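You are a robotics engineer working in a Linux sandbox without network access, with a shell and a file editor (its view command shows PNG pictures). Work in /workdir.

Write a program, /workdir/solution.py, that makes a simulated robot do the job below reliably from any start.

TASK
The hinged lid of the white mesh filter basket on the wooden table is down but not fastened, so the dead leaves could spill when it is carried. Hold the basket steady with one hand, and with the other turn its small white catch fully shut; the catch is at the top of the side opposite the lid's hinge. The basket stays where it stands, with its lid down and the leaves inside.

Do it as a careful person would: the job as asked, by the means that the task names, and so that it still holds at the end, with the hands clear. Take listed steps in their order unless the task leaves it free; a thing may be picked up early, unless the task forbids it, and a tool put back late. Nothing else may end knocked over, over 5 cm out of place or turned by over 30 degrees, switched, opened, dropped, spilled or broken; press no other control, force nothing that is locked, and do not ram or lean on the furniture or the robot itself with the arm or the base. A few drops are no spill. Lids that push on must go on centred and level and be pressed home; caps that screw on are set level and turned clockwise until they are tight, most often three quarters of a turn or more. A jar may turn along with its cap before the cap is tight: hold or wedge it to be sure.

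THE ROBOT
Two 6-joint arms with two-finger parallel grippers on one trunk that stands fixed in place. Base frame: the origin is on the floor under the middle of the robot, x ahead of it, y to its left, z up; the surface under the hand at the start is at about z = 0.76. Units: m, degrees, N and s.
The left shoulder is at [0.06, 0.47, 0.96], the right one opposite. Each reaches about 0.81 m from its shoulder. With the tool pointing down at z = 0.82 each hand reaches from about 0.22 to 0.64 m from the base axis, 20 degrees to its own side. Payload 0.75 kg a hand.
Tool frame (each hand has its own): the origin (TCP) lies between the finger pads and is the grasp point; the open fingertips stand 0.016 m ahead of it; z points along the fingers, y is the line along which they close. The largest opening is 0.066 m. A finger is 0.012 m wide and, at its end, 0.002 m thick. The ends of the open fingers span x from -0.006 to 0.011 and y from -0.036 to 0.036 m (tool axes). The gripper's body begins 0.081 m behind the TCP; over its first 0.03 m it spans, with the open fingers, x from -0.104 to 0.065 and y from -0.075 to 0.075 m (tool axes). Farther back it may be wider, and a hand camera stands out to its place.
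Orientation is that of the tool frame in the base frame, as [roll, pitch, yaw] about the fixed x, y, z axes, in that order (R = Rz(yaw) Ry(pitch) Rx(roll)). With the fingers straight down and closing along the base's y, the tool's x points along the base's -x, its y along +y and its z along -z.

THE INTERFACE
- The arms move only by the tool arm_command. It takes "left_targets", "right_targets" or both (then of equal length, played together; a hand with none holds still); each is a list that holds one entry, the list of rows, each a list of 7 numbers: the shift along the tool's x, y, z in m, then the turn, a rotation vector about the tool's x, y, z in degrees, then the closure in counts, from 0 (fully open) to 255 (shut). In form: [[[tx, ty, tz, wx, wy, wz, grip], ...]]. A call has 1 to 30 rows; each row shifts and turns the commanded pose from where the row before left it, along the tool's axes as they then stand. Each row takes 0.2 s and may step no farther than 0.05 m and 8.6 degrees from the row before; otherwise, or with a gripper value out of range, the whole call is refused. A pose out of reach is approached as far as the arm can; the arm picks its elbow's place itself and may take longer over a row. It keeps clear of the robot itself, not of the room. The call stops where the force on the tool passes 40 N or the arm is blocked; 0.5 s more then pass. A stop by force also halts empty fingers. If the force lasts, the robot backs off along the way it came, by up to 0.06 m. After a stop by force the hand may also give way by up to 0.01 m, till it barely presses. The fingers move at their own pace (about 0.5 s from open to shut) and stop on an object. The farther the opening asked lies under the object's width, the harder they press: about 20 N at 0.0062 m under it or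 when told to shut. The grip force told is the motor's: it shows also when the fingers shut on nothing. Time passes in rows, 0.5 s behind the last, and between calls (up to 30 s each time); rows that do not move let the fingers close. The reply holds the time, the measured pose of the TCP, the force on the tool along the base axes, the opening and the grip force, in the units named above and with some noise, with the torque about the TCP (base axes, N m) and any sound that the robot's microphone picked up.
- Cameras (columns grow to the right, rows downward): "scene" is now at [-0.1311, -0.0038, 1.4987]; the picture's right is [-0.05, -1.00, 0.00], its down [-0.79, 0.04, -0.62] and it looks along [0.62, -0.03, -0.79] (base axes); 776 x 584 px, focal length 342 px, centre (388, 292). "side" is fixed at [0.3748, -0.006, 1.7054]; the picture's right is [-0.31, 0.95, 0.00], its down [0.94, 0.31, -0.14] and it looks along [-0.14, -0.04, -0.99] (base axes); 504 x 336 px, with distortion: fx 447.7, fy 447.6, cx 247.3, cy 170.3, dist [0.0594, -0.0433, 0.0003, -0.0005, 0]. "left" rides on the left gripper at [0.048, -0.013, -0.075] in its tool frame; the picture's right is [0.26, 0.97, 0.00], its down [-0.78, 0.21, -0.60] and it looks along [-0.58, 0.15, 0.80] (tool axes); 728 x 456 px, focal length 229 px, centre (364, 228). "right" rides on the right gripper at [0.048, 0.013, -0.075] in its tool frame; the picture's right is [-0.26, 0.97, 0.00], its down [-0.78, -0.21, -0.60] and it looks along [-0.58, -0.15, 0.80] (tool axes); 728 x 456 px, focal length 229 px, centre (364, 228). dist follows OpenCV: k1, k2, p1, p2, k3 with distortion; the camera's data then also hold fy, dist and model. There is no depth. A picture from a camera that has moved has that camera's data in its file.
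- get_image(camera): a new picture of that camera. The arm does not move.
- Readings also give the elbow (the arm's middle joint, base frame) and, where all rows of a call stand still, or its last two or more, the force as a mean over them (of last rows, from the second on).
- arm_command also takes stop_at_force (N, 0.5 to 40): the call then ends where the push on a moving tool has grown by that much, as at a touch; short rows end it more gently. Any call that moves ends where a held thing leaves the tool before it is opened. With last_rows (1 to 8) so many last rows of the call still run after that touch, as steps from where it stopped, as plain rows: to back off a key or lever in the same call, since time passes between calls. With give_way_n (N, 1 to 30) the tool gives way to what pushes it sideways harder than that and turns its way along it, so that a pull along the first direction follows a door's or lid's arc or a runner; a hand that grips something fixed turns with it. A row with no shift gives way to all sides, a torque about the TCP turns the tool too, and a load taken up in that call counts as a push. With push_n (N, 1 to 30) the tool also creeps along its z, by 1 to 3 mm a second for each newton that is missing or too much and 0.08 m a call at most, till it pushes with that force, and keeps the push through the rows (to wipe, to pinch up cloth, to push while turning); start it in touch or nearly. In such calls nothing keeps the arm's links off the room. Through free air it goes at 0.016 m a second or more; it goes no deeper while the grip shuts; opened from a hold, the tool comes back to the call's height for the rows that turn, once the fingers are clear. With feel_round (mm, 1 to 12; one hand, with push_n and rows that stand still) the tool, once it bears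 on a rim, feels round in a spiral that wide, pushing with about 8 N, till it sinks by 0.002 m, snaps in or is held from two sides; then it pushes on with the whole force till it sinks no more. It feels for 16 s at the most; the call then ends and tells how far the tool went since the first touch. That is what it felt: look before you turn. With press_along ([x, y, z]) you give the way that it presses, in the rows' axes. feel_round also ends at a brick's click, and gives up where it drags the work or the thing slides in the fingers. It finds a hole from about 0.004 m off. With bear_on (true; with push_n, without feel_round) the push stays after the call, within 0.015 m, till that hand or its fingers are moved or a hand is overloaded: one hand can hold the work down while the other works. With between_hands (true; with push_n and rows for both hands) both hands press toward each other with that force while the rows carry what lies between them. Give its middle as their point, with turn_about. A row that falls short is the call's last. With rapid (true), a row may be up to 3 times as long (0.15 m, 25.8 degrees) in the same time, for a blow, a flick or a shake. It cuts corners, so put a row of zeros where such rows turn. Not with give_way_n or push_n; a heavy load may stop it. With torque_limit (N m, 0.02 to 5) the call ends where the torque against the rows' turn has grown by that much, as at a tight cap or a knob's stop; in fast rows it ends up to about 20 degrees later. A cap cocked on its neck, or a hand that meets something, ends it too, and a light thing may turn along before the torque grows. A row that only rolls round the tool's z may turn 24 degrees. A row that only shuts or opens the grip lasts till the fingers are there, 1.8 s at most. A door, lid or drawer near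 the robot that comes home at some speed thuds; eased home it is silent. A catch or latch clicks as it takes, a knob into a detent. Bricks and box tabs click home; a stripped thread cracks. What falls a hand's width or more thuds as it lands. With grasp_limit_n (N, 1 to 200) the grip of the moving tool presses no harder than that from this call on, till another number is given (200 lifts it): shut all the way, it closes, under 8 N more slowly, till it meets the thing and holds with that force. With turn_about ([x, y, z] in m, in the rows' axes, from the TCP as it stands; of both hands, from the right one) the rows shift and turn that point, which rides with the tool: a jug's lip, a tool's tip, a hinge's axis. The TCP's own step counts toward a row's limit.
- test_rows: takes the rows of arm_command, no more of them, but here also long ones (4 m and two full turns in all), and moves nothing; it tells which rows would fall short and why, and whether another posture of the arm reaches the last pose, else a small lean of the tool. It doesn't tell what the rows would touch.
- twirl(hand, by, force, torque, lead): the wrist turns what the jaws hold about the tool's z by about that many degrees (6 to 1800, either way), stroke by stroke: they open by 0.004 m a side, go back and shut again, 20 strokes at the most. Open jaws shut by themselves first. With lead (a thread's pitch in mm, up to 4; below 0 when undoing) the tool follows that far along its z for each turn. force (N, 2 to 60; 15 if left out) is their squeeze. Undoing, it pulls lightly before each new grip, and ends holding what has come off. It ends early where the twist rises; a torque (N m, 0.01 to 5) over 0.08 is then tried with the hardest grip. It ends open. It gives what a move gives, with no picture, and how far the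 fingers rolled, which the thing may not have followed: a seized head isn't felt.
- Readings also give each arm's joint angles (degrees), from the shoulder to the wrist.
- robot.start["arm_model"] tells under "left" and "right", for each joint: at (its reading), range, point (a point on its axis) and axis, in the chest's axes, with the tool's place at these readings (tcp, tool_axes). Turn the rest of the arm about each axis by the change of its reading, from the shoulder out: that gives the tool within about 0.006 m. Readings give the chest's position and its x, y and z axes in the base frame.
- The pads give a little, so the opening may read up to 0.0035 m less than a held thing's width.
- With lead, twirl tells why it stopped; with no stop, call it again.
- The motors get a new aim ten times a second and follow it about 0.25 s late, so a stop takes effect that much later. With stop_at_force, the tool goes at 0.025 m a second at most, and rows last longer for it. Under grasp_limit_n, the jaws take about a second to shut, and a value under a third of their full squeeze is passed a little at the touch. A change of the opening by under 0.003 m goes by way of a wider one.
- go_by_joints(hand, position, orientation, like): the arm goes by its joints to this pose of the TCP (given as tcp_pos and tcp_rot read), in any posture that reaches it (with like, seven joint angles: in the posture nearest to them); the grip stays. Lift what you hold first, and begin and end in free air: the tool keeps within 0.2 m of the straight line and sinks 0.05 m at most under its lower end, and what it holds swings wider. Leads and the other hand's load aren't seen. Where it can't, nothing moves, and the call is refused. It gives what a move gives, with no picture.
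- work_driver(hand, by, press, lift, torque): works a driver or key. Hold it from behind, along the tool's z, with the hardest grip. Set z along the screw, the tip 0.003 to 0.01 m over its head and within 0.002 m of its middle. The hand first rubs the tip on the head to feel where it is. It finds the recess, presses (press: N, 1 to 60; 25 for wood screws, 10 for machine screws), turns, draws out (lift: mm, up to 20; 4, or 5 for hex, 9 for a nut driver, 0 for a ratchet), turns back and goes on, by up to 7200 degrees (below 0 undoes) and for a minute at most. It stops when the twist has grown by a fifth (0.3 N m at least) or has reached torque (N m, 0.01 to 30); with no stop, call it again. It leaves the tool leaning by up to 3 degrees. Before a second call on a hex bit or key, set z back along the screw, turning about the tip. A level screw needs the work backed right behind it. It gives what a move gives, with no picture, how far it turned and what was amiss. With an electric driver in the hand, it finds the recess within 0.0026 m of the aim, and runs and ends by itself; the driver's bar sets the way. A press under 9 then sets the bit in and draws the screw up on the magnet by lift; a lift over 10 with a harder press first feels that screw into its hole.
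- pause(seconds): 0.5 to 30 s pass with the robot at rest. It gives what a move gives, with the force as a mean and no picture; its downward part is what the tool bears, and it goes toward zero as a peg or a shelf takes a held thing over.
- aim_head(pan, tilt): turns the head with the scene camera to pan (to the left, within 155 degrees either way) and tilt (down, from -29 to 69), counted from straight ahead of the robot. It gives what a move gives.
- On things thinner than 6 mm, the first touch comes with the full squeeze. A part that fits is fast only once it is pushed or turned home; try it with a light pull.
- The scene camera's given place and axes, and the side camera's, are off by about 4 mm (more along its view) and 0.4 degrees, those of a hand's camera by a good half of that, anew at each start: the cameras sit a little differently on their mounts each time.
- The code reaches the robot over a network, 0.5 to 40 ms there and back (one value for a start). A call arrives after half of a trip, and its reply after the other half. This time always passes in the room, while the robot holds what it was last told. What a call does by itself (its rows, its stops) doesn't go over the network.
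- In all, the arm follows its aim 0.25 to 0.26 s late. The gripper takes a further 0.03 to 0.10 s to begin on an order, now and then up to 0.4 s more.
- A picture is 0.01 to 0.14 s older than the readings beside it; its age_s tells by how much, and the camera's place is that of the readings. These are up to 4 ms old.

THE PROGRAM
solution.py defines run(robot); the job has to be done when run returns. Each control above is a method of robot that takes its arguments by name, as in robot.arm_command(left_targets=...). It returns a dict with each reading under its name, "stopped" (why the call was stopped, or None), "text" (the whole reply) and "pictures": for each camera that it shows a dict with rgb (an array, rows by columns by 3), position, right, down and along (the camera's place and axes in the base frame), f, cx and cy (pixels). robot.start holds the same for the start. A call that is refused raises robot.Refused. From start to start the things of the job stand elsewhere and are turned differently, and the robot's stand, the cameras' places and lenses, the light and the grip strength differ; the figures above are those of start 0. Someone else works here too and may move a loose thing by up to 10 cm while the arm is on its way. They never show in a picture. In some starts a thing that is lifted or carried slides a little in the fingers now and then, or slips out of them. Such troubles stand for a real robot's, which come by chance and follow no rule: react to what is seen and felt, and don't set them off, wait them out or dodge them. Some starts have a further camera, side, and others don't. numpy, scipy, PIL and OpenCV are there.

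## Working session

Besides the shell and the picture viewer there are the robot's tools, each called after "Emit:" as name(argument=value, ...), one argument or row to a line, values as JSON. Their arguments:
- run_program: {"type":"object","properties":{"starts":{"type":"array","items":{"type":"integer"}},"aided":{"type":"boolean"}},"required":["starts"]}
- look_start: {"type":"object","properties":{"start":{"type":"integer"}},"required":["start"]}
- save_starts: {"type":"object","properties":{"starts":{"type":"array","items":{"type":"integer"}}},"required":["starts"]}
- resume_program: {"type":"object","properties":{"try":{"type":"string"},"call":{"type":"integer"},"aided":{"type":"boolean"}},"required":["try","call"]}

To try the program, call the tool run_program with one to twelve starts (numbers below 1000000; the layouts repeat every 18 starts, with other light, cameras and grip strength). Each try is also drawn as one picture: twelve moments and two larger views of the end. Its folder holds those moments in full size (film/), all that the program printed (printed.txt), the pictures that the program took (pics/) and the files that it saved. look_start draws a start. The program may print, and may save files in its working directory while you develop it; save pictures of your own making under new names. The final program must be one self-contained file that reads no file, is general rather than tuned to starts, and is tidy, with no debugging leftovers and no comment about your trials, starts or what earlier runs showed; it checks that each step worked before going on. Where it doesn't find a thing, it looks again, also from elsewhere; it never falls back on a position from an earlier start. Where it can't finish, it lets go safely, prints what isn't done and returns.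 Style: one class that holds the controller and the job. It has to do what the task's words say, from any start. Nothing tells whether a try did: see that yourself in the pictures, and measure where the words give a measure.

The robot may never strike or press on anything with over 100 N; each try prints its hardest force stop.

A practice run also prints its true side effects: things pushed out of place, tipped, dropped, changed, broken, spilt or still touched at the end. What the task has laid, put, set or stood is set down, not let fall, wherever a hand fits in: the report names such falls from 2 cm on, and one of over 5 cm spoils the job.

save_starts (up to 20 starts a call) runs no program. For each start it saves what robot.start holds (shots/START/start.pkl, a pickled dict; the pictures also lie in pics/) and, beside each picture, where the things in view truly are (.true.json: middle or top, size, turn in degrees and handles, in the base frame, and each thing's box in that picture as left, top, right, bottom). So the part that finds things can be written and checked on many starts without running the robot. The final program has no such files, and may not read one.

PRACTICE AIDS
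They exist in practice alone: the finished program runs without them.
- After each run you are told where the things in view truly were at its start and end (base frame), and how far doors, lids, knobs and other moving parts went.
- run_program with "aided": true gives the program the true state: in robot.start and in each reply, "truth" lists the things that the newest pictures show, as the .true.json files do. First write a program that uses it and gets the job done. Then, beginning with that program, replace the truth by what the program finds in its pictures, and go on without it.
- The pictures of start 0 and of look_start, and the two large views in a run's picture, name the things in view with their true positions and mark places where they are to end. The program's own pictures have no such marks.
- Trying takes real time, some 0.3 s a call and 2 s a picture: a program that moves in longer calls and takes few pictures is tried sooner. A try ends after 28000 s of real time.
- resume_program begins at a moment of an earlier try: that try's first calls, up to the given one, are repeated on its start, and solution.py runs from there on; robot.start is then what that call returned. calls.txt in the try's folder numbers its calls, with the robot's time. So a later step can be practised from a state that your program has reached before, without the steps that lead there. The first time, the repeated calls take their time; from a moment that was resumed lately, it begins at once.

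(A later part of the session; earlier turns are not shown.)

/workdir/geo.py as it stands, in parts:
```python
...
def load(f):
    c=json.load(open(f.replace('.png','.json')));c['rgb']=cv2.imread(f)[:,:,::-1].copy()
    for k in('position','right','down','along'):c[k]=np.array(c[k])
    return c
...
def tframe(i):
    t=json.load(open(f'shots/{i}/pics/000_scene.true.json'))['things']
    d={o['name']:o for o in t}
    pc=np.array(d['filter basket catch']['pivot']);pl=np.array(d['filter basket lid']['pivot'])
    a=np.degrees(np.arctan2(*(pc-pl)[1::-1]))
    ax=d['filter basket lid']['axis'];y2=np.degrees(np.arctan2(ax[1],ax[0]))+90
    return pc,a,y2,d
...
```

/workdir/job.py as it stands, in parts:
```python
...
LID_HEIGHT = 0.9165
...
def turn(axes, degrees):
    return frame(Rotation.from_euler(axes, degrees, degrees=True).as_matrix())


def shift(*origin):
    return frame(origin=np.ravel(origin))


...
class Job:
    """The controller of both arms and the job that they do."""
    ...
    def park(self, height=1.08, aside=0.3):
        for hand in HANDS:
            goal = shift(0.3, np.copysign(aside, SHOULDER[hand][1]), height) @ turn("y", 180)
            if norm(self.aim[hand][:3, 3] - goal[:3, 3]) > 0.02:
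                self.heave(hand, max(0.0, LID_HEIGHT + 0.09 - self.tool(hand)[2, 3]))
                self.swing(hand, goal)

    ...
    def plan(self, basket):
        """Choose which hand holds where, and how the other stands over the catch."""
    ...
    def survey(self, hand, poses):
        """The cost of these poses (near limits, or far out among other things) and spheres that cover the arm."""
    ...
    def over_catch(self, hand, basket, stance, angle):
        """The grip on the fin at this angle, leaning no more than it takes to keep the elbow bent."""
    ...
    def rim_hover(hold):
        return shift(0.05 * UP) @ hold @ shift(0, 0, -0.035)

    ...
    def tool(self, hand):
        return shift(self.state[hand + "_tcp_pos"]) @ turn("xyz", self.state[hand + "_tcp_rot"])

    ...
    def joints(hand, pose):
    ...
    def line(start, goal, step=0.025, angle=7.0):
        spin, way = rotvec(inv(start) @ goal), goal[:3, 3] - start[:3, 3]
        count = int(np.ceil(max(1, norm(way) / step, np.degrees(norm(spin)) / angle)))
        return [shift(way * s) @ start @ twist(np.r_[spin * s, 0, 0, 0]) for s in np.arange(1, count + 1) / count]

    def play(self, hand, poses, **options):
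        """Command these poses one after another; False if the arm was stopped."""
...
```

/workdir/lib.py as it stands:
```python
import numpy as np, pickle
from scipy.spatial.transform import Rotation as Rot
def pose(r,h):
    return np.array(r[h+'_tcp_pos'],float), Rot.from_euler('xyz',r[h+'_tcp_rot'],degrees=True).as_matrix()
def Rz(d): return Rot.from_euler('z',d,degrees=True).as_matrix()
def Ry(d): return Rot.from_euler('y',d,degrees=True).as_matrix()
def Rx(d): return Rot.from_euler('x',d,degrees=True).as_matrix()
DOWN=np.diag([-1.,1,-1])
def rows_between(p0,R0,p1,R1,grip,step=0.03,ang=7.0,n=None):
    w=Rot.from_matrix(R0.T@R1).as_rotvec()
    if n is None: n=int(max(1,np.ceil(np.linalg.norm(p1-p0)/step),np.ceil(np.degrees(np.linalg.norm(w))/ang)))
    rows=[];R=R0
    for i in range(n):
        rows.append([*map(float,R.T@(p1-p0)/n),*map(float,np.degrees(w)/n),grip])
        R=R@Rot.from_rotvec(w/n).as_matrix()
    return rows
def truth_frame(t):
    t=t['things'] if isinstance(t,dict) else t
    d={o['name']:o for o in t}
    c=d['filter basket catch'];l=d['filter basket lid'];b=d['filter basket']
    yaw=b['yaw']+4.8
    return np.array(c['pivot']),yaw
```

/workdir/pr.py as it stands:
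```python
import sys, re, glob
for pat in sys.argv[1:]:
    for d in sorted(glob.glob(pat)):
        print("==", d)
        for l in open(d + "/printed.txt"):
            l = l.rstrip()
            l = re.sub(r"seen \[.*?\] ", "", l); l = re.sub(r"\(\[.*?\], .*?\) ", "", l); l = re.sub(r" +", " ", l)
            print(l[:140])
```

```bash
cd /workdir && python pr.py runs/013_start0 | head -30; python pr.py runs/013_start13 | head -36;  python pr.py runs/013_start16 | head -50
```

```text
== runs/013_start0
plan [360.5 48.7] 87 right [-170.1 -35.7 0.1] left (-1, 0, 10)
 0 r n6 265/270 tip [-185.9 -25.7 67.2] lean 33 lat 33 yaw 3.4 bend 89 w 44.1 F 0 CATCH 0.0
 1 l n2 341/345 tip [20.3 14.6 79.7] lean 7 lat 6 yaw 3.0 bend 59 w 43.8 F 0 CATCH 0.0
 2 r n0 258/268 tip [-185.6 -27.1 66.7] lean 34 lat 34 yaw 3.2 bend 89 w 44.1 F 0 CATCH 0.0
 3 r n1 205/222 tip [-159.2 -35.1 19.2] lean 35 lat 35 yaw -0.6 bend 91 w 44.1 F 0 CATCH 0.0
 4 r n1 199/220 tip [-162.1 -34.8 17.2] lean 35 lat 35 yaw -1.4 bend 92 w 44.1 F 0 CATCH 0.0
 5 r n2 172/204 tip [-159.7 -35.5 -11.7] lean 36 lat 36 yaw -0.8 bend 94 w 44.1 F 0 CATCH 0.0
 6 r n5 172/203 tip [-161.3 -35.3 -11.9] lean 35 lat 35 yaw -1.0 bend 94 w 44.1 F 0 CATCH 0.0
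grip 7 r n1 160/201 tip [-161.1 -35.5 -11.7] lean 35 lat 35 yaw -1.0 bend 94 w 28.2 F 0 CATCH 0.0
grip 8 r n1 160/188 tip [-159.3 -35.4 -11.3] lean 35 lat 35 yaw -1.1 bend 94 w 14.9 F 12 CATCH -0.0
 9 l n0 327/332 tip [19.9 13.4 78.8] lean 7 lat 7 yaw 2.8 bend 58 w 43.8 F 0 CATCH -0.0
 10 l n2 302/308 tip [ 5.8 3.7 54.1] lean 10 lat 7 yaw -0.0 bend 61 w 29.8 F 0 CATCH 0.0
ANGLE -3 0.79 CATCH 0.0
 11 l n2 242/260 tip [-0.8 -2.4 19. ] lean 10 lat 8 yaw 0.0 bend 63 w 11.1 F 0 CATCH 0.0
 12 l n8 243/258 tip [ 0.4 0. 17.9] lean 9 lat 7 yaw -0.0 bend 63 w 11.1 F 0 CATCH -0.0
 13 l n7 229/246 tip [-0.1 -1.2 6.3] lean 10 lat 8 yaw 0.1 bend 65 w 11.1 F 0 CATCH 0.0
grip 14 l n1 217/236 tip [-0.1 -1. 7. ] lean 10 lat 8 yaw 0.0 bend 65 w 6.0 F 0 CATCH -0.0
grip 15 l n2 204/221 tip [-0.3 -1.1 3.7] lean 10 lat 7 yaw 0.1 bend 65 w 2.7 F 12 CATCH 0.1
STOP stopped in row 20 (left hand): the held thing left the tool; the commanded pose is now the measured one
done 16 l n2 65/78 tip [ 3.9 -7.1 3.1] lean 10 lat 7 yaw 88.4 bend 65 w 0.0 F 15 CATCH -0.0
grip 17 l n1 70/111 tip [ 4.1 -6.6 4.4] lean 10 lat 7 yaw 88.1 bend 65 w 17.6 F 0 CATCH 8.2
 18 l n3 297/306 tip [ 9.6 5.2 52.9] lean 10 lat 8 yaw -2.2 bend 63 w 29.9 F 0 CATCH 7.7
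ANGLE 8 0.74 CATCH 7.7
 19 l n9 258/274 tip [-1.1 -3.4 20.2] lean 10 lat 9 yaw 8.0 bend 64 w 11.0 F 0 CATCH 7.7
 20 l n3 250/276 tip [ 0.4 -0.6 18.2] lean 10 lat 9 yaw 7.9 bend 64 w 11.0 F 0 CATCH 7.7
 21 l n4 241/267 tip [-0.5 -1.2 6. ] lean 11 lat 9 yaw 7.7 bend 67 w 11.0 F 0 CATCH 7.7
 22 l n3 249/271 tip [0.8 0.1 6.3] lean 10 lat 9 yaw 7.8 bend 66 w 11.0 F 0 CATCH 7.7
grip 23 l n1 229/253 tip [0.6 0.2 6.4] lean 10 lat 9 yaw 7.8 bend 66 w 6.1 F 0 CATCH 7.7
grip 24 l n2 218/238 tip [-0.4 0.4 3.4] lean 10 lat 9 yaw 7.9 bend 66 w 3.2 F 12 CATCH 7.7
== runs/013_start13
plan [470.2 -65.5] 89 right [-170.1 48.3 0.1] left (-1, 0, 0)
 0 r n6 337/371 tip [-187.4 51.3 73.9] lean 37 lat 37 yaw 0.8 bend 92 w 44.3 F 0 CATCH 0.0
 1 l n2 364/368 tip [24.4 29.6 74.4] lean 33 lat 28 yaw 0.9 bend 45 w 43.7 F 0 CATCH 0.0
 2 r n0 301/370 tip [-187.5 50. 70.4] lean 37 lat 37 yaw 0.6 bend 93 w 44.3 F 0 CATCH 0.0
 3 r n1 222/264 tip [-165.3 48.5 17.1] lean 35 lat 35 yaw -1.4 bend 95 w 44.3 F 0 CATCH 0.0
 4 r n3 232/267 tip [-161.9 48.2 18. ] lean 35 lat 35 yaw -1.6 bend 95 w 44.3 F 0 CATCH 0.0
 5 r n3 160/210 tip [-162.1 47.6 -12. ] lean 35 lat 35 yaw -1.1 bend 98 w 44.3 F 0 CATCH 0.0
grip 6 r n1 149/192 tip [-162.3 47.4 -11.9] lean 35 lat 35 yaw -1.3 bend 98 w 28.0 F 0 CATCH 0.0
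grip 7 r n1 118/162 tip [-159.6 46.2 -10.5] lean 35 lat 35 yaw -1.1 bend 98 w 14.4 F 13 CATCH -0.0
 8 l n0 364/368 tip [24.5 29. 72.8] lean 34 lat 29 yaw 0.6 bend 44 w 43.7 F 0 CATCH -0.0
 9 l n2 336/339 tip [21.6 19.2 48.8] lean 33 lat 27 yaw 0.2 bend 43 w 29.9 F 0 CATCH 0.0
ANGLE 0 0.85 CATCH 0.0
 10 l n9 287/288 tip [ 0.7 1. 18.5] lean 33 lat 27 yaw 0.1 bend 34 w 11.1 F 0 CATCH 0.0
 11 l n1 286/288 tip [ 0.2 0.6 19. ] lean 33 lat 27 yaw 0.0 bend 33 w 11.1 F 0 CATCH 0.0
 12 l n8 262/267 tip [-0.8 -0.5 7.3] lean 34 lat 27 yaw -0.2 bend 36 w 11.1 F 0 CATCH 0.0
grip 13 l n1 254/261 tip [ 0. -1.1 6.9] lean 34 lat 27 yaw -0.3 bend 36 w 6.1 F 0 CATCH 0.0
grip 14 l n2 251/260 tip [-0.7 -1.1 5.6] lean 33 lat 27 yaw -0.5 bend 36 w 3.8 F 14 CATCH 1.2
STOP stopped in row 10 (left hand): the held thing left the tool; the commanded pose is now the measured one
done 15 l n2 160/161 tip [ 1.9 -3.9 7. ] lean 34 lat 34 yaw 44.3 bend 36 w 0.0 F 26 CATCH 13.9
grip 16 l n1 231/231 tip [ 2.5 -2.5 7.8] lean 34 lat 34 yaw 44.6 bend 36 w 17.9 F 0 CATCH 13.9
 17 l n4 335/340 tip [21.5 20.3 47.7] lean 33 lat 27 yaw -0.2 bend 43 w 30.1 F 0 CATCH 13.9
ANGLE 14 0.84 CATCH 13.9
 18 l n9 239/242 tip [ 0.8 -0.3 17.4] lean 34 lat 31 yaw 13.4 bend 33 w 11.3 F 0 CATCH 13.9
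 19 l n8 243/247 tip [-0.4 1.5 14.8] lean 33 lat 31 yaw 13.1 bend 31 w 11.3 F 0 CATCH 13.9
 20 l n1 240/240 tip [-0. 0.4 18.5] lean 33 lat 31 yaw 13.3 bend 30 w 11.3 F 0 CATCH 13.9
 21 l n8 224/226 tip [-2.3 -1.6 9.5] lean 35 lat 32 yaw 12.8 bend 32 w 11.3 F 0 CATCH 13.9
 22 l n8 230/232 tip [-0.4 -0.2 4.7] lean 34 lat 31 yaw 13.1 bend 31 w 11.3 F 0 CATCH 13.9
 23 l n8 229/229 tip [-1. -0.7 7.3] lean 34 lat 31 yaw 12.9 bend 30 w 11.3 F 0 CATCH 13.9
 24 l n8 228/229 tip [-1.1 -1.3 9.3] lean 34 lat 31 yaw 13.3 bend 28 w 11.3 F 0 CATCH 13.9
 25 l n8 226/229 tip [-1.1 -0.5 6.1] lean 34 lat 31 yaw 13.1 bend 27 w 11.3 F 0 CATCH 13.9
Setback: the left hand does not get to its place
done 26 l n1 226/230 tip [-1.3 -0.4 5.6] lean 34 lat 31 yaw 13.1 bend 27 w 11.3 F 0 CATCH 13.9
grip 27 l n1 228/232 tip [-1.7 0. 4.6] lean 34 lat 31 yaw 13.2 bend 28 w 18.4 F 0 CATCH 13.9
doneLOST right (53, 151) CATCH 13.9
grip 28 r n3 137/214 tip [-159.3 46.1 -10.9] lean 35 lat 35 yaw -0.6 bend 97 w 43.4 F 0 CATCH 13.9
== runs/013_start16
plan [578.5 -67.5] -71 left [-170.1 -35.7 0.1] right (-1, 0, 0)
 0 l n6 306/307 tip [-184.4 -36.4 64.7] lean 34 lat 34 yaw -3.6 bend 67 w 44.1 F 0 CATCH 0.0
 1 r n2 300/303 tip [ 15.6 -23.1 70.8] lean 25 lat 4 yaw 1.2 bend 43 w 43.9 F 0 CATCH 0.0
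 2 l n0 307/310 tip [-183.4 -34.9 65.8] lean 34 lat 34 yaw -3.8 bend 67 w 44.1 F 0 CATCH 0.0
 3 l n3 273/275 tip [-160.7 -38.1 18.7] lean 35 lat 35 yaw -1.4 bend 68 w 44.1 F 0 CATCH 0.0
 4 l n1 272/276 tip [-160.8 -35.6 18.7] lean 35 lat 35 yaw -1.1 bend 68 w 44.1 F 0 CATCH 0.0
 5 l n6 241/258 tip [-160.6 -36.5 -12.1] lean 35 lat 35 yaw -1.3 bend 70 w 44.1 F 0 CATCH 0.0
grip 6 l n1 231/251 tip [-160.6 -36.6 -12.4] lean 35 lat 35 yaw -1.4 bend 70 w 27.9 F 0 CATCH 0.0
grip 7 l n1 225/236 tip [-160. -36.8 -12.3] lean 35 lat 35 yaw -1.2 bend 70 w 15.7 F 12 CATCH 0.0
 8 r n0 283/293 tip [ 14.1 -21.5 69.9] lean 25 lat 4 yaw 1.5 bend 42 w 43.9 F 0 CATCH 0.0
 9 r n2 278/289 tip [ 5.6 -19.1 53.6] lean 25 lat 9 yaw 0.2 bend 43 w 30.2 F 0 CATCH 0.0
ANGLE 1 0.56 CATCH 0.0
 10 r n9 214/233 tip [-2.8 0.5 21.1] lean 25 lat 9 yaw 0.9 bend 36 w 10.8 F 0 CATCH 0.0
 11 r n5 213/235 tip [-0.8 0. 21.6] lean 25 lat 9 yaw 0.9 bend 37 w 10.8 F 0 CATCH 0.0
 12 r n4 175/212 tip [-1.4 -0.5 10.1] lean 25 lat 9 yaw 1.1 bend 39 w 10.8 F 0 CATCH 0.0
 13 r n5 178/207 tip [0.1 0. 9.5] lean 25 lat 9 yaw 1.0 bend 39 w 10.8 F 0 CATCH 1.1
grip 14 r n1 179/208 tip [0.7 0.7 8.5] lean 25 lat 9 yaw 0.9 bend 39 w 6.0 F 0 CATCH 0.5
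grip 15 r n2 183/207 tip [0.1 0.7 8.1] lean 25 lat 9 yaw 1.2 bend 39 w 2.9 F 16 CATCH -0.0
STOP stopped in row 22 (right hand): the held thing left the tool; the commanded pose is now the measured one
done 16 r n2 105/133 tip [-9.8 -2.7 5.1] lean 24 lat -24 yaw 101.4 bend 39 w 0.3 F 24 CATCH 14.6
grip 17 r n1 151/177 tip [-11.6 0.3 8.5] lean 25 lat -25 yaw 102.0 bend 39 w 17.6 F 0 CATCH 14.7
 18 r n5 264/279 tip [ 10.2 -18.4 51. ] lean 24 lat 9 yaw 1.2 bend 42 w 30.0 F 0 CATCH 14.6
ANGLE 14 0.51 CATCH 14.6
 19 r n9 191/212 tip [-1.4 0.7 19.1] lean 25 lat 3 yaw 13.9 bend 38 w 11.0 F 0 CATCH 14.6
 20 r n3 187/207 tip [ 0.6 0.9 21.4] lean 25 lat 3 yaw 14.0 bend 37 w 11.0 F 0 CATCH 14.6
 21 r n8 171/204 tip [-1.4 -0.5 8.9] lean 25 lat 3 yaw 14.0 bend 39 w 11.0 F 0 CATCH 14.6
 22 r n8 183/208 tip [-1. 2.8 14.1] lean 26 lat 3 yaw 13.9 bend 38 w 11.0 F 0 CATCH 14.6
 23 r n3 180/205 tip [-0.7 -0.2 9.1] lean 25 lat 3 yaw 14.2 bend 39 w 11.0 F 0 CATCH 14.6
grip 24 r n1 151/192 tip [-0.1 -2.2 4.4] lean 24 lat 3 yaw 14.1 bend 40 w 5.9 F 0 CATCH 14.6
grip 25 r n2 151/182 tip [ 0.6 -1.8 3.7] lean 24 lat 3 yaw 14.2 bend 40 w 2.5 F 16 CATCH 14.2
STOP stopped in row 14 (right hand): the held thing left the tool; the commanded pose is now the measured one
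done 26 r n2 89/126 tip [ 5.4 -7. 3.8] lean 23 lat -17 yaw 66.0 bend 40 w 0.0 F 24 CATCH 4.5
grip 27 r n1 104/163 tip [ 3.7 -0.4 2.3] lean 24 lat -18 yaw 65.8 bend 40 w 18.1 F 0 CATCH 4.5
 28 r n3 201/277 tip [ 12.3 -23.9 51.3] lean 25 lat 4 yaw 12.5 bend 43 w 30.1 F 0 CATCH 4.5
 29 r n1 272/280 tip [ 9.7 -21.8 57.9] lean 25 lat 3 yaw 12.5 bend 40 w 30.1 F 0 CATCH 4.5
ANGLE 5 0.43 CATCH 4.5
 30 r n9 205/231 tip [-2.2 -0.5 22.1] lean 26 lat 7 yaw 4.5 bend 35 w 11.4 F 0 CATCH 4.5
 31 r n5 212/231 tip [-0.5 -0.1 22.4] lean 26 lat 7 yaw 4.6 bend 35 w 11.4 F 0 CATCH 4.5
 32 r n3 178/211 tip [-1. -0.4 9.9] lean 26 lat 7 yaw 4.8 bend 37 w 11.4 F 0 CATCH 4.5
grip 33 r n1 187/218 tip [-1.9 0.4 12. ] lean 27 lat 7 yaw 4.9 bend 37 w 6.9 F 0 CATCH 4.5
grip 34 r n2 176/207 tip [-2.1 1.3 8.8] lean 26 lat 7 yaw 4.9 bend 37 w 0.3 F 1 CATCH 4.5
done 35 r n1 171/204 tip [-2.3 1.5 8. ] lean 26 lat 7 yaw 4.9 bend 37 w 0.3 F 2 CATCH 4.5
grip 36 r n1 201/244 tip [-10.6 -0.9 7.9] lean 27 lat 8 yaw 5.4 bend 37 w 17.5 F 0 CATCH 14.9
 37 r n4 269/279 tip [ 11.6 -20.3 55.5] lean 27 lat 7 yaw 4.7 bend 42 w 29.7 F 0 CATCH 14.9
ANGLE 12 0.41 CATCH 14.9
 38 r n9 202/225 tip [-2.3 1.2 24.4] lean 27 lat 4 yaw 11.9 bend 35 w 11.2 F 0 CATCH 14.9
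 39 r n3 204/228 tip [ 0.3 -0.3 21.6] lean 26 lat 4 yaw 11.1 bend 36 w 11.2 F 0 CATCH 14.9
 40 r n8 180/216 tip [-1.2 -0.3 8.7] lean 26 lat 4 yaw 11.8 bend 38 w 11.2 F 0 CATCH 14.9
 41 r n8 193/218 tip [ 0.1 0.2 15.6] lean 27 lat 4 yaw 11.6 bend 37 w 11.2 F 0 CATCH 14.9Exception ignored on flushing sys.stdout:
BrokenPipeError: [Errno 32] Broken pipe
```

```bash
cd /workdir && cat > lid.py <<'EOF'
import sys, pickle, glob
for pat in sys.argv[1:]:
    for d in sorted(glob.glob(pat)):
        rec = pickle.load(open(d + "/rec.pkl", "rb")); out = []
        for i, r in enumerate(rec[:45]):
            T = {o["name"]: o for o in r["truth"] or []}
            l, c = T.get("filter basket lid"), T.get("filter basket catch")
            out.append("%d%s:%s/%s" % (i, r["hand"][0], l and l["now"], c and c["now"]))
        print(d, " ".join(out))
EOF
python lid.py 'runs/013*' 'runs/011_start8'; cat geo.py | head -60
```

```text
runs/013_start0 0r:-0.0/0.0 1l:-0.0/0.0 2r:-0.0/0.0 3r:-0.0/0.0 4r:-0.0/0.0 5r:-0.0/0.0 6r:-0.0/0.0 7r:-0.0/0.0 8r:0.0/-0.0 9l:0.0/-0.0 10l:0.1/0.0 11l:0.2/0.0 12l:0.4/-0.0 13l:0.4/0.0 14l:0.4/-0.0 15l:0.4/0.1 16l:0.4/-0.0 17l:0.6/8.2 18l:0.4/7.7 19l:0.4/7.7 20l:0.4/7.7 21l:0.4/7.7 22l:0.4/7.7 23l:0.4/7.7 24l:0.5/7.7 25l:0.5/0.0 26l:0.2/8.5 27l:0.2/8.5 28l:0.2/8.5 29l:0.2/8.5 30l:0.2/8.5 31l:0.2/8.5 32l:0.2/6.8 33l:0.1/90.0 34l:0.1/90.0 35l:0.1/90.0
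runs/013_start13 0r:-0.0/0.0 1l:-0.0/0.0 2r:-0.0/0.0 3r:-0.0/0.0 4r:-0.0/0.0 5r:-0.0/0.0 6r:-0.0/0.0 7r:0.0/-0.0 8l:0.0/-0.0 9l:0.1/0.0 10l:0.3/0.0 11l:0.3/0.0 12l:0.4/0.0 13l:0.4/0.0 14l:0.5/1.2 15l:0.5/13.9 16l:0.5/13.9 17l:0.6/13.9 18l:1.1/13.9 19l:1.5/13.9 20l:1.5/13.9 21l:1.8/13.9 22l:2.2/13.9 23l:2.6/13.9 24l:3.0/13.9 25l:3.3/13.9 26l:3.4/13.9 27l:3.4/13.9 28r:3.6/13.9 29r:3.6/13.9 30l:3.6/13.9 31r:3.6/13.9 32r:3.6/13.9 33r:3.6/13.9 34r:3.6/13.9 35r:2.6/13.9 36l:2.6/13.9 37l:2.7/13.9 38l:2.8/13.9 39l:3.0/13.9 40r:3.0/13.9 41r:2.7/13.9 42r:2.7/13.9 43l:2.7/13.9 44r:2.7/13.9
runs/013_start15 0l:-0.0/0.0 1r:-0.0/0.0 2l:-0.0/0.0 3l:-0.0/0.0 4l:-0.0/0.0 5l:-0.0/0.0 6l:-0.0/0.0 7r:-0.0/0.0 8r:-0.0/0.0 9r:-0.0/0.0 10r:-0.0/0.0 11r:-0.0/0.0 12r:0.0/1.0 13r:0.1/0.8 14r:-0.0/90.0 15r:-0.0/90.0 16r:-0.0/90.0 17l:-0.0/90.0 18l:-0.0/90.0
runs/013_start16 0l:-0.0/0.0 1r:-0.0/0.0 2l:-0.0/0.0 3l:-0.0/0.0 4l:-0.0/0.0 5l:-0.0/0.0 6l:-0.0/0.0 7l:-0.0/0.0 8r:-0.0/0.0 9r:-0.0/0.0 10r:0.0/0.0 11r:0.0/0.0 12r:0.1/0.0 13r:0.1/1.1 14r:0.2/0.5 15r:0.5/-0.0 16r:1.2/14.6 17r:1.3/14.7 18r:1.4/14.6 19r:1.5/14.6 20r:1.5/14.6 21r:1.6/14.6 22r:1.6/14.6 23r:1.6/14.6 24r:1.6/14.6 25r:1.6/14.2 26r:1.6/4.5 27r:1.6/4.5 28r:1.9/4.5 29r:1.9/4.5 30r:2.2/4.5 31r:2.2/4.5 32r:2.3/4.5 33r:2.3/4.5 34r:2.3/4.5 35r:2.3/4.5 36r:2.5/14.9 37r:2.5/14.9 38r:2.5/14.9 39r:2.5/14.9 40r:2.5/14.9 41r:2.5/14.9 42r:2.6/14.9 43r:2.6/14.9 44r:2.6/14.9
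runs/011_start8 0l:-0.0/0.0 1r:-0.0/0.0 2l:-0.0/0.0 3l:-0.0/0.0 4l:-0.0/0.0 5l:-0.0/0.0 6l:-0.0/0.0 7l:-0.0/0.0 8l:-0.0/0.0 9l:-0.0/0.0 10l:-0.0/0.0 11l:-0.0/0.0 12l:-0.0/0.0 13r:-0.0/0.0 14l:-0.0/0.0 15l:-0.0/0.0 16l:-0.0/0.0 17l:-0.0/0.0 18l:-0.0/0.0 19r:-0.0/0.0 20r:-0.0/0.0 21r:-0.0/0.0 22r:0.2/0.0 23r:0.2/0.0 24r:0.1/-0.0 25r:0.0/90.0 26r:0.1/84.2 27r:-0.0/84.2 28r:-0.0/84.2 29r:-0.0/84.2 30r:-0.0/84.2 31r:0.0/84.6 32r:0.0/86.0 33r:0.0/86.3 34r:0.0/90.0 35r:0.0/90.0 36r:0.0/90.0 37l:0.0/90.0 38l:-0.0/90.0
import numpy as np,cv2,json,pickle
from lib import *
def load(f):
    c=json.load(open(f.replace('.png','.json')));c['rgb']=cv2.imread(f)[:,:,::-1].copy()
    for k in('position','right','down','along'):c[k]=np.array(c[k])
    return c
def proj(c,P):
    d=P-c['position'];z=d@c['along']
    return np.stack([c['cx']+c['f']*(d@c['right'])/z,c['cy']+c['f']*(d@c['down'])/z],-1)
def tframe(i):
    t=json.load(open(f'shots/{i}/pics/000_scene.true.json'))['things']
    d={o['name']:o for o in t}
    pc=np.array(d['filter basket catch']['pivot']);pl=np.array(d['filter basket lid']['pivot'])
    a=np.degrees(np.arctan2(*(pc-pl)[1::-1]))
    ax=d['filter basket lid']['axis'];y2=np.degrees(np.arctan2(ax[1],ax[0]))+90
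    return pc,a,y2,d
if __name__=='__main__':
    L=[]
    for i in range(18):
        pc,a,y2,d=tframe(i)
        R=Rz(y2)
        f=lambda p:R.T@(np.array(p)-pc)*1000
        L.append([(a-y2+180)%360-180,(y2-d['filter basket']['yaw']+180)%360-180,*f(d['filter basket lid']['pivot']),*f(d['filter basket lid']['centre']),*f(d['filter basket lid']['handles'][0]),*f(d['filter basket']['centre']),*f(d['filter basket catch']['centre'])])
    np.set_printoptions(precision=1,suppress=True,linewidth=200)
    print(np.mean(L,0),np.std(L,0),sep='\n')
    off=np.mean(L,0)[0]
    def rect(c,pc,yaw,z=0.915,s=3000):
        u,v=np.meshgrid(np.arange(-0.2,0.03,1/s),np.arange(0.13,-0.13,-1/s))
        P=np.stack([u,v,0*u],-1)@Rz(yaw).T+[pc[0],pc[1],z]
        q=proj(c,P).astype(np.float32)
        return cv2.remap(c['rgb'][:,:,::-1],q[...,0]-0.5,q[...,1]-0.5,cv2.INTER_CUBIC)
    pc,a,y2,d=tframe(0)
    P='runs/002_start0/pics/'
    ims=[rect(load(P+n+'.png'),pc,a-off) for n in('003_scene','010_left','033_right','008_left')]
    cv2.imwrite('v/a.png',np.vstack([np.hstack(ims[:2]),np.hstack(ims[2:])]))
```

```bash
cd /workdir && python geo.py; cat t2.py; ls runs/013_start16/film
```

```text
[  27.2    4.7 -168.7  -86.6   -9.   -86.     3.3   -8.    -3.2   57.8   -4.   -85.     1.3  -79.     0.     3.3    3. ]
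[0.2 0.3 0.4 0.5 0.  0.4 0.4 0.  0.5 0.4 0.  0.2 0.3 0.  0.3 0.4 0. ]
import time,pickle
exec(open('job.py').read())
import geo
np.set_printoptions(precision=0,suppress=True,linewidth=200)
print(pickle.load(open('shots/0/start.pkl','rb')).keys())
P=Job.__new__(Job)
def sweep(hand,a,b,B):
    s,e=P.joints(hand,a),P.joints(hand,b);z=9;far=-9;low=9
    for k in np.linspace(0,1,30):
        T=P.pose_of(hand,s+(e-s)*k)
        pts=np.r_[place(T,[[0,.025,.015],[0,-.025,.015]]),place(T,HAND_SPHERES[1:,:3])-np.outer(HAND_SPHERES[1:,3],UP)]
        z=min(z,pts[:,2].min()-LID_HEIGHT)
        c=place(T,HAND_SPHERES[:,:3]);far=max(far,(np.minimum(c[:,0]-.56,abs(c[:,1])-.18)+HAND_SPHERES[:,3]).max())
    return np.array([z,far])*1000
for i in range(18):
    pc,a,y2,d=geo.tframe(i);B=shift(pc[0],pc[1],LID_HEIGHT)@turn('z',a-27.2)
    t=time.time();h,H,tu,st=P.plan(B);C=P.over_catch(tu,B,st,0)
    park=lambda hand:shift(0.3, np.copysign(.3, SHOULDER[hand][1]), 1.08) @ turn("y", 180)
    print(i,round(a-27.2),tu,st,'lean %.0f'%np.degrees(np.arccos(-C[2,2])),P.joints(tu,B@C),H[:2,3]*1000,P.joints(h,B@H),sweep(tu,park(tu),B@P.catch_hover(C),B),sweep(h,park(h),B@P.rim_hover(H),B),'%.1fs'%(time.time()-t))
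00_0s.png
01_43s.png
02_78s.png
03_132s.png
04_187s.png
05_289s.png
06_400s.png
07_578s.png
08_654s.png
09_794s.png
10_887s.png
11_1040s.png
```

View /workdir/v/a.png

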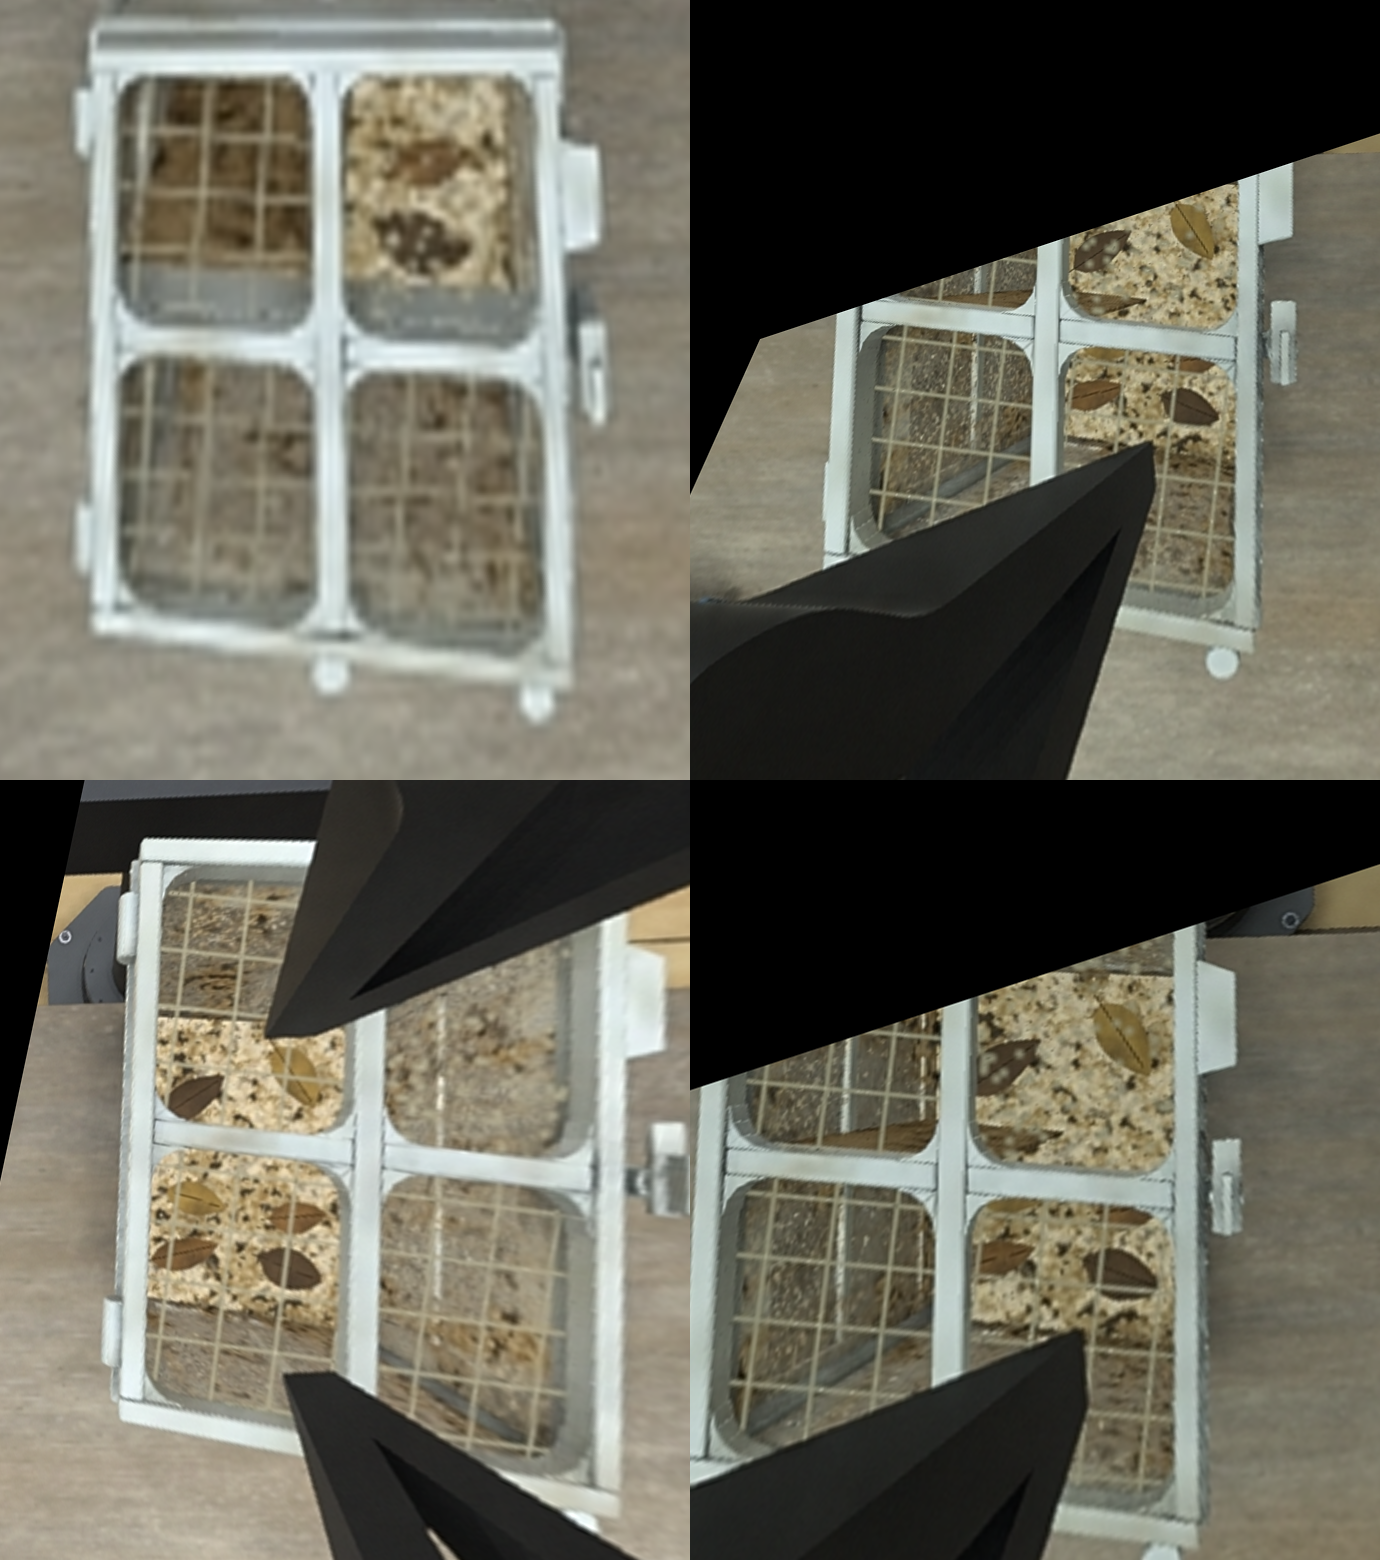

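```bash
cd /workdir && cat > t3.py <<'EOF'
import time,pickle,sys
exec(open('job.py').read())
import geo
np.set_printoptions(precision=0,suppress=True,linewidth=200)
P=Job.__new__(Job)
ALL=RIM_SPOTS
for i in range(18):
    pc,a,y2,d=geo.tframe(i);B=shift(pc[0],pc[1],LID_HEIGHT)@turn('z',a-27.2)
    s="%2d %s %4d"%(i,pc[:2]*1000,round(a-27.2))
    for RIM_SPOTS in (ALL,ALL[2:]):
        try:
            h,H,tu,st=P.plan(B);C=P.over_catch(tu,B,st,0)
            c,sp=P.survey(h,[B@H,B@P.rim_hover(H)])
            s+=" | %s %s lean %.0f %s cost %.1f %s"%(tu,st,np.degrees(np.arccos(-C[2,2])),H[:2,3]*1000,c,P.joints(h,B@H) if RIM_SPOTS is not ALL else "")
        except RuntimeError: s+=" | none"
    print(s)
EOF
python t3.py; grep -n "def hold\|215\|tilt" plan.py dev.py e*.py | head -20
```

```text
 0 [369.  51.]   87 | left (-1, 0, 10) lean 10 [-170.  -36.] cost 0.0  | left (1, -25, 0) lean 1 [-121.  112.] cost 0.0 [ 80.  31.  88. -40.  63.  12.]
 1 [436.  52.]  -50 | left (1, -25, 0) lean 10 [-129.  -95.] cost 0.0  | left (1, -25, 0) lean 10 [-129.  -95.] cost 0.0 [ 76.  47.  59. -31.  51. -31.]
 2 [498. -32.]   43 | right (1, 0, 0) lean 21 [-132.  111.] cost 0.0  | right (1, 0, 0) lean 21 [-132.  111.] cost 0.0 [-71.  42.  70.  35.  46.  43.]
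 3 [370.   0.]  132 | left (-1, 0, 10) lean 10 [-169.   59.] cost 1.2  | left (-1, 0, 10) lean 10 [-134.  110.] cost 0.0 [ 30.  19. 109.  57.  37.  28.]
 4 [415.  -2.] -206 | left (-1, 0, 0) lean 15 [-129.  112.] cost 0.0  | left (-1, 0, 0) lean 15 [-129.  112.] cost 0.0 [29. 32. 86. 33. 37. 33.]
 5 [346. -75.] -132 | right (-1, 25, 10) lean 10 [-170.  -31.] cost 0.0  | right (-1, 25, 10) lean 10 [-132.  -94.] cost 1.4 [-46.  24.  99. -32.  26. -58.]
 6 [410.  -3.] -194 | left (-1, 0, 0) lean 14 [-121.  112.] cost 1.3  | left (-1, 0, 0) lean 14 [-121.  112.] cost 1.3 [  28.   38.   75.   35.   47. -157.]
 7 [456. -34.] -112 | right (-1, 25, 0) lean 16 [-129.  -95.] cost 1.1  | right (-1, 25, 0) lean 16 [-129.  -95.] cost 1.1 [ -49.   26.   96.   24.   27. -127.]
 8 [534. -24.]  -54 | right (-1, 0, 0) lean 27 [-170.   56.] cost 0.6  | right (-1, 25, 0) lean 30 [-128.  -95.] cost 0.0 [-66.  40.  76.  47.  49. -24.]
 9 [410. -41.]  -97 | right (-1, 25, 10) lean 10 [-170.  -28.] cost 0.0  | right (-1, 25, 10) lean 10 [-122.  -96.] cost 0.0 [-65.  25.  97.  41.  42.  12.]
10 [ 427. -128.]  -85 | right (-1, 25, 10) lean 10 [-170.   56.] cost 0.0  | right (-1, 0, 0) lean 0 [-125.  -96.] cost 0.0 [-71.  38.  77.  38.  46.   3.]
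11 [355. -80.] -171 | right (-1, 25, 10) lean 10 [-129.  -95.] cost 0.0  | right (-1, 25, 10) lean 10 [-129.  -95.] cost 0.0 [-38.  48.  58. -33.  55. -25.]
12 [ 414. -104.] -130 | right (-1, 25, 10) lean 10 [-132.  -94.] cost 0.3  | right (-1, 25, 10) lean 10 [-132.  -94.] cost 0.3 [-43.  35.  82. -29.  32. -61.]
13 [474. -57.]   89 | left (-1, 0, 0) lean 31 [-170.   48.] cost 0.0  | left (1, 0, 0) lean 31 [-124.  112.] cost 0.8 [ 54.  14. 113. -45.  29.  -3.]
14 [393.  43.] -114 | right (-1, 0, 0) lean 19 [-170.  -31.] cost 0.0  | right (-1, 25, 0) lean 21 [-119.  -96.] cost 0.2 [-55.  14. 114.  48.  34.  27.]
15 [558. -46.]  -29 | right (1, 0, 0) lean 28 [-170.   48.] cost 0.3  | right (1, 0, 0) lean 28 [-124.  112.] cost 4.0 [-27.  49.  57. -38.  66.  11.]
16 [571. -73.]  -72 | right (-1, 0, 0) lean 26 [-170.  -36.] cost 0.0  | right (-1, 0, 0) lean 26 [-128.  -95.] cost 0.3 [-56.  40.  75.  36.  33.   5.]
17 [363. -17.] -135 | right (-1, 25, 10) lean 10 [-132.  -94.] cost 0.3  | right (-1, 25, 10) lean 10 [-132.  -94.] cost 0.3 [-36.  22. 102. -42.  32. -38.]
plan.py:33:    def over_rim(self, spot, tilt, skew, flip):
plan.py:36:        return rim @ shift(-0.0045, 0, -0.012) @ turn("y", 180 + tilt) @ turn("z", 90 * flip) @ turn("y", skew) @ shift(-TIP)
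plan.py:52:    def hold_options(self, hand, basket):
e3.py:12:        for p,tilt in(([0.46,sg*0.08,1.0],25),([0.42,sg*0.15,1.0],45)):
e3.py:14:            q0=go(h,p,Rz(az)@Ry(180-tilt),'go');qc=ik(h,*C[h]);q0=qc.copy()
```

```bash
cd /workdir && python pr.py runs/013_start16 | grep -n "STOP\|Setback\|plan\|^ [0-9]* l n" | cut -c1-120 | head -70
```

```text
2:plan [578.5 -67.5] -71 left [-170.1 -35.7 0.1] right (-1, 0, 0)
3: 0 l n6 306/307 tip [-184.4 -36.4 64.7] lean 34 lat 34 yaw -3.6 bend 67 w 44.1 F 0 CATCH 0.0
5: 2 l n0 307/310 tip [-183.4 -34.9 65.8] lean 34 lat 34 yaw -3.8 bend 67 w 44.1 F 0 CATCH 0.0
6: 3 l n3 273/275 tip [-160.7 -38.1 18.7] lean 35 lat 35 yaw -1.4 bend 68 w 44.1 F 0 CATCH 0.0
7: 4 l n1 272/276 tip [-160.8 -35.6 18.7] lean 35 lat 35 yaw -1.1 bend 68 w 44.1 F 0 CATCH 0.0
8: 5 l n6 241/258 tip [-160.6 -36.5 -12.1] lean 35 lat 35 yaw -1.3 bend 70 w 44.1 F 0 CATCH 0.0
20:STOP stopped in row 22 (right hand): the held thing left the tool; the commanded pose is now the measured one
32:STOP stopped in row 14 (right hand): the held thing left the tool; the commanded pose is now the measured one
54:Setback: the right hand does not get to its place
59:plan [579.4 -66.5] -70 left [-170.1 -35.7 0.1] right (-1, 0, 0)
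60: 49 l n7 306/306 tip [-181. -36.9 68.4] lean 32 lat 32 yaw -3.2 bend 68 w 44.6 F 0 CATCH 14.9
62: 51 l n0 308/309 tip [-180.5 -35.6 68.4] lean 32 lat 32 yaw -3.2 bend 68 w 44.6 F 0 CATCH 14.9
63: 52 l n2 266/270 tip [-159.6 -39.1 18.4] lean 35 lat 35 yaw -0.9 bend 71 w 44.6 F 0 CATCH 14.9
64: 53 l n3 270/275 tip [-161.4 -36.1 17.2] lean 35 lat 35 yaw -0.4 bend 71 w 44.6 F 0 CATCH 14.9
65: 54 l n2 243/258 tip [-160.5 -36.7 -12.1] lean 36 lat 36 yaw -0.9 bend 74 w 44.6 F 0 CATCH 14.9
77:STOP stopped in row 7 (right hand): the held thing left the tool; the commanded pose is now the measured one
102:STOP stopped in row 10 (right hand): the held thing left the tool; the commanded pose is now the measured one
114:STOP stopped in row 9 (right hand): the held thing left the tool; the commanded pose is now the measured one
127:STOP stopped in row 5 (right hand): the held thing left the tool; the commanded pose is now the measured one
132:Setback: the catch stays at 12 degrees
135:plan [584.4 -62.9] -69 left [-170.1 -35.7 0.1] right (-1, 0, 0)
136: 113 l n7 319/320 tip [-182.8 -32.3 73.2] lean 33 lat 33 yaw -3.0 bend 69 w 43.7 F 0 CATCH 12.2
138: 115 l n0 309/315 tip [-181.7 -31.1 73.7] lean 33 lat 33 yaw -3.1 bend 68 w 43.7 F 0 CATCH 12.2
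139: 116 l n8 274/277 tip [-158.9 -35.3 20.3] lean 35 lat 35 yaw -0.7 bend 70 w 43.7 F 0 CATCH 12.2
140: 117 l n8 271/276 tip [-159.6 -31.7 19.4] lean 36 lat 36 yaw -0.4 bend 71 w 43.7 F 0 CATCH 12.2
141: 118 l n8 286/286 tip [-158. -33. 21.1] lean 36 lat 36 yaw -0.5 bend 71 w 43.7 F 0 CATCH 12.2
142: 119 l n8 268/273 tip [-160.4 -34.4 17.7] lean 36 lat 36 yaw -0.2 bend 72 w 43.7 F 0 CATCH 12.2
143: 120 l n8 243/260 tip [-159.9 -34. -10.1] lean 35 lat 35 yaw -0.7 bend 72 w 43.7 F 0 CATCH 12.2
144: 121 l n8 243/262 tip [-159.4 -32.3 -9.8] lean 36 lat 36 yaw -0.5 bend 73 w 43.7 F 0 CATCH 12.2
145: 122 l n8 234/259 tip [-160. -33.6 -10.8] lean 36 lat 36 yaw -0.0 bend 73 w 43.7 F 0 CATCH 12.2
146: 123 l n8 235/262 tip [-160. -32.5 -10.2] lean 36 lat 36 yaw -0.3 bend 73 w 43.7 F 0 CATCH 12.2
147: 124 l n8 239/262 tip [-161.2 -32.8 -11.9] lean 36 lat 36 yaw 0.1 bend 74 w 43.7 F 0 CATCH 12.2
148:Setback: the left hand does not get to its place
151:plan [584.3 -62.9] -69 left [-170.1 -35.7 0.1] right (-1, 0, 0)
152: 127 l n7 311/314 tip [-182. -32.3 74.2] lean 33 lat 33 yaw -3.3 bend 69 w 43.7 F 0 CATCH 12.2
154: 129 l n0 310/316 tip [-181.4 -31. 74.5] lean 33 lat 33 yaw -3.3 bend 68 w 43.7 F 0 CATCH 12.2
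155: 130 l n8 271/276 tip [-159. -35.3 19.2] lean 36 lat 36 yaw -0.1 bend 71 w 43.7 F 0 CATCH 12.2
156: 131 l n8 275/281 tip [-159.3 -31.6 20.9] lean 36 lat 36 yaw -0.4 bend 71 w 43.7 F 0 CATCH 12.2
157: 132 l n8 268/272 tip [-160.9 -32.9 18. ] lean 36 lat 36 yaw 0.0 bend 72 w 43.7 F 0 CATCH 12.2
158: 133 l n8 272/275 tip [-160.2 -32.4 18.7] lean 36 lat 36 yaw -0.5 bend 72 w 43.7 F 0 CATCH 12.2
159: 134 l n8 276/278 tip [-160.4 -32.1 19.4] lean 36 lat 36 yaw -0.2 bend 72 w 43.7 F 0 CATCH 12.2
160:Setback: the left hand does not get to its place
161:plan [584.4 -63. ] -69 left [-170.1 -35.7 0.1] right (-1, 0, 0)
162: 135 l n6 312/314 tip [-181.9 -32.4 74.3] lean 33 lat 33 yaw -3.3 bend 68 w 43.7 F 0 CATCH 12.2
164: 137 l n0 309/316 tip [-181. -31. 74.7] lean 33 lat 33 yaw -3.4 bend 68 w 43.7 F 0 CATCH 12.2
165: 138 l n8 274/276 tip [-158.7 -34.9 19.9] lean 36 lat 36 yaw -0.8 bend 71 w 43.7 F 0 CATCH 12.2
166: 139 l n8 282/284 tip [-158. -33.8 22.4] lean 36 lat 36 yaw -0.3 bend 71 w 43.7 F 0 CATCH 12.2
167: 140 l n8 273/275 tip [-159.8 -34.4 19.3] lean 36 lat 36 yaw -0.3 bend 71 w 43.7 F 0 CATCH 12.2
168: 141 l n8 273/277 tip [-159.9 -33. 19.5] lean 36 lat 36 yaw -0.2 bend 71 w 43.7 F 0 CATCH 12.2
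169: 142 l n8 271/275 tip [-161.4 -33.8 17.1] lean 36 lat 36 yaw -0.2 bend 72 w 43.7 F 0 CATCH 12.2
170: 143 l n8 250/262 tip [-159.2 -34.6 -9.6] lean 36 lat 36 yaw -0.4 bend 74 w 43.7 F 0 CATCH 12.2
171: 144 l n8 243/260 tip [-160.4 -32.9 -10.6] lean 36 lat 36 yaw -0.5 bend 74 w 43.7 F 0 CATCH 12.2
172: 145 l n8 239/261 tip [-160.5 -32.4 -10.7] lean 36 lat 36 yaw -0.2 bend 74 w 43.7 F 0 CATCH 12.2
173: 146 l n8 232/262 tip [-162. -33.3 -12.9] lean 36 lat 36 yaw -0.3 bend 74 w 43.7 F 0 CATCH 12.2
174: 147 l n8 236/262 tip [-160.4 -32.8 -10.6] lean 36 lat 36 yaw -0.3 bend 74 w 43.7 F 0 CATCH 12.2
175:Setback: the left hand does not get to its place
```

```bash
cd /workdir && cat job.py > solution.py && cat >> solution.py <<'EOF'


def run(robot):
    np.set_printoptions(precision=2, suppress=True, linewidth=200)
    J = Job(robot)
    J.park()
    def rep(t):
        print(t, "L", J.joints("left", J.aim["left"]) - J.joints("left", J.tool("left")), "R", J.joints("right", J.aim["right"]) - J.joints("right", J.tool("right")))
    rep("park")
    for k in range(4):
        J.play("left", J.line(J.aim["left"], shift(0, 0, -0.03) @ J.aim["left"])); rep("down")
        J.play("left", J.line(J.aim["left"], shift(0, 0, 0.03) @ J.aim["left"])); rep("up")
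        ok = J.play("right", J.line(J.aim["right"], shift(0.04 * (-1) ** k, 0, 0.02 * (-1) ** k) @ J.aim["right"]), stop_at_force=0.5); rep("stop %s" % ok)
        if k == 0: print(J.state["text"])
    J.play("left", J.line(J.aim["left"], shift(0, 0, -0.03) @ J.aim["left"])); rep("down")
    J.play("left", J.line(J.aim["left"], shift(0, 0, 0.03) @ J.aim["left"])); rep("up")
    print(robot.test_rows(left_targets=[[[0, 0, 0, 0, 0, 0, 0]]]))
EOF
```

```text
(no output)
```

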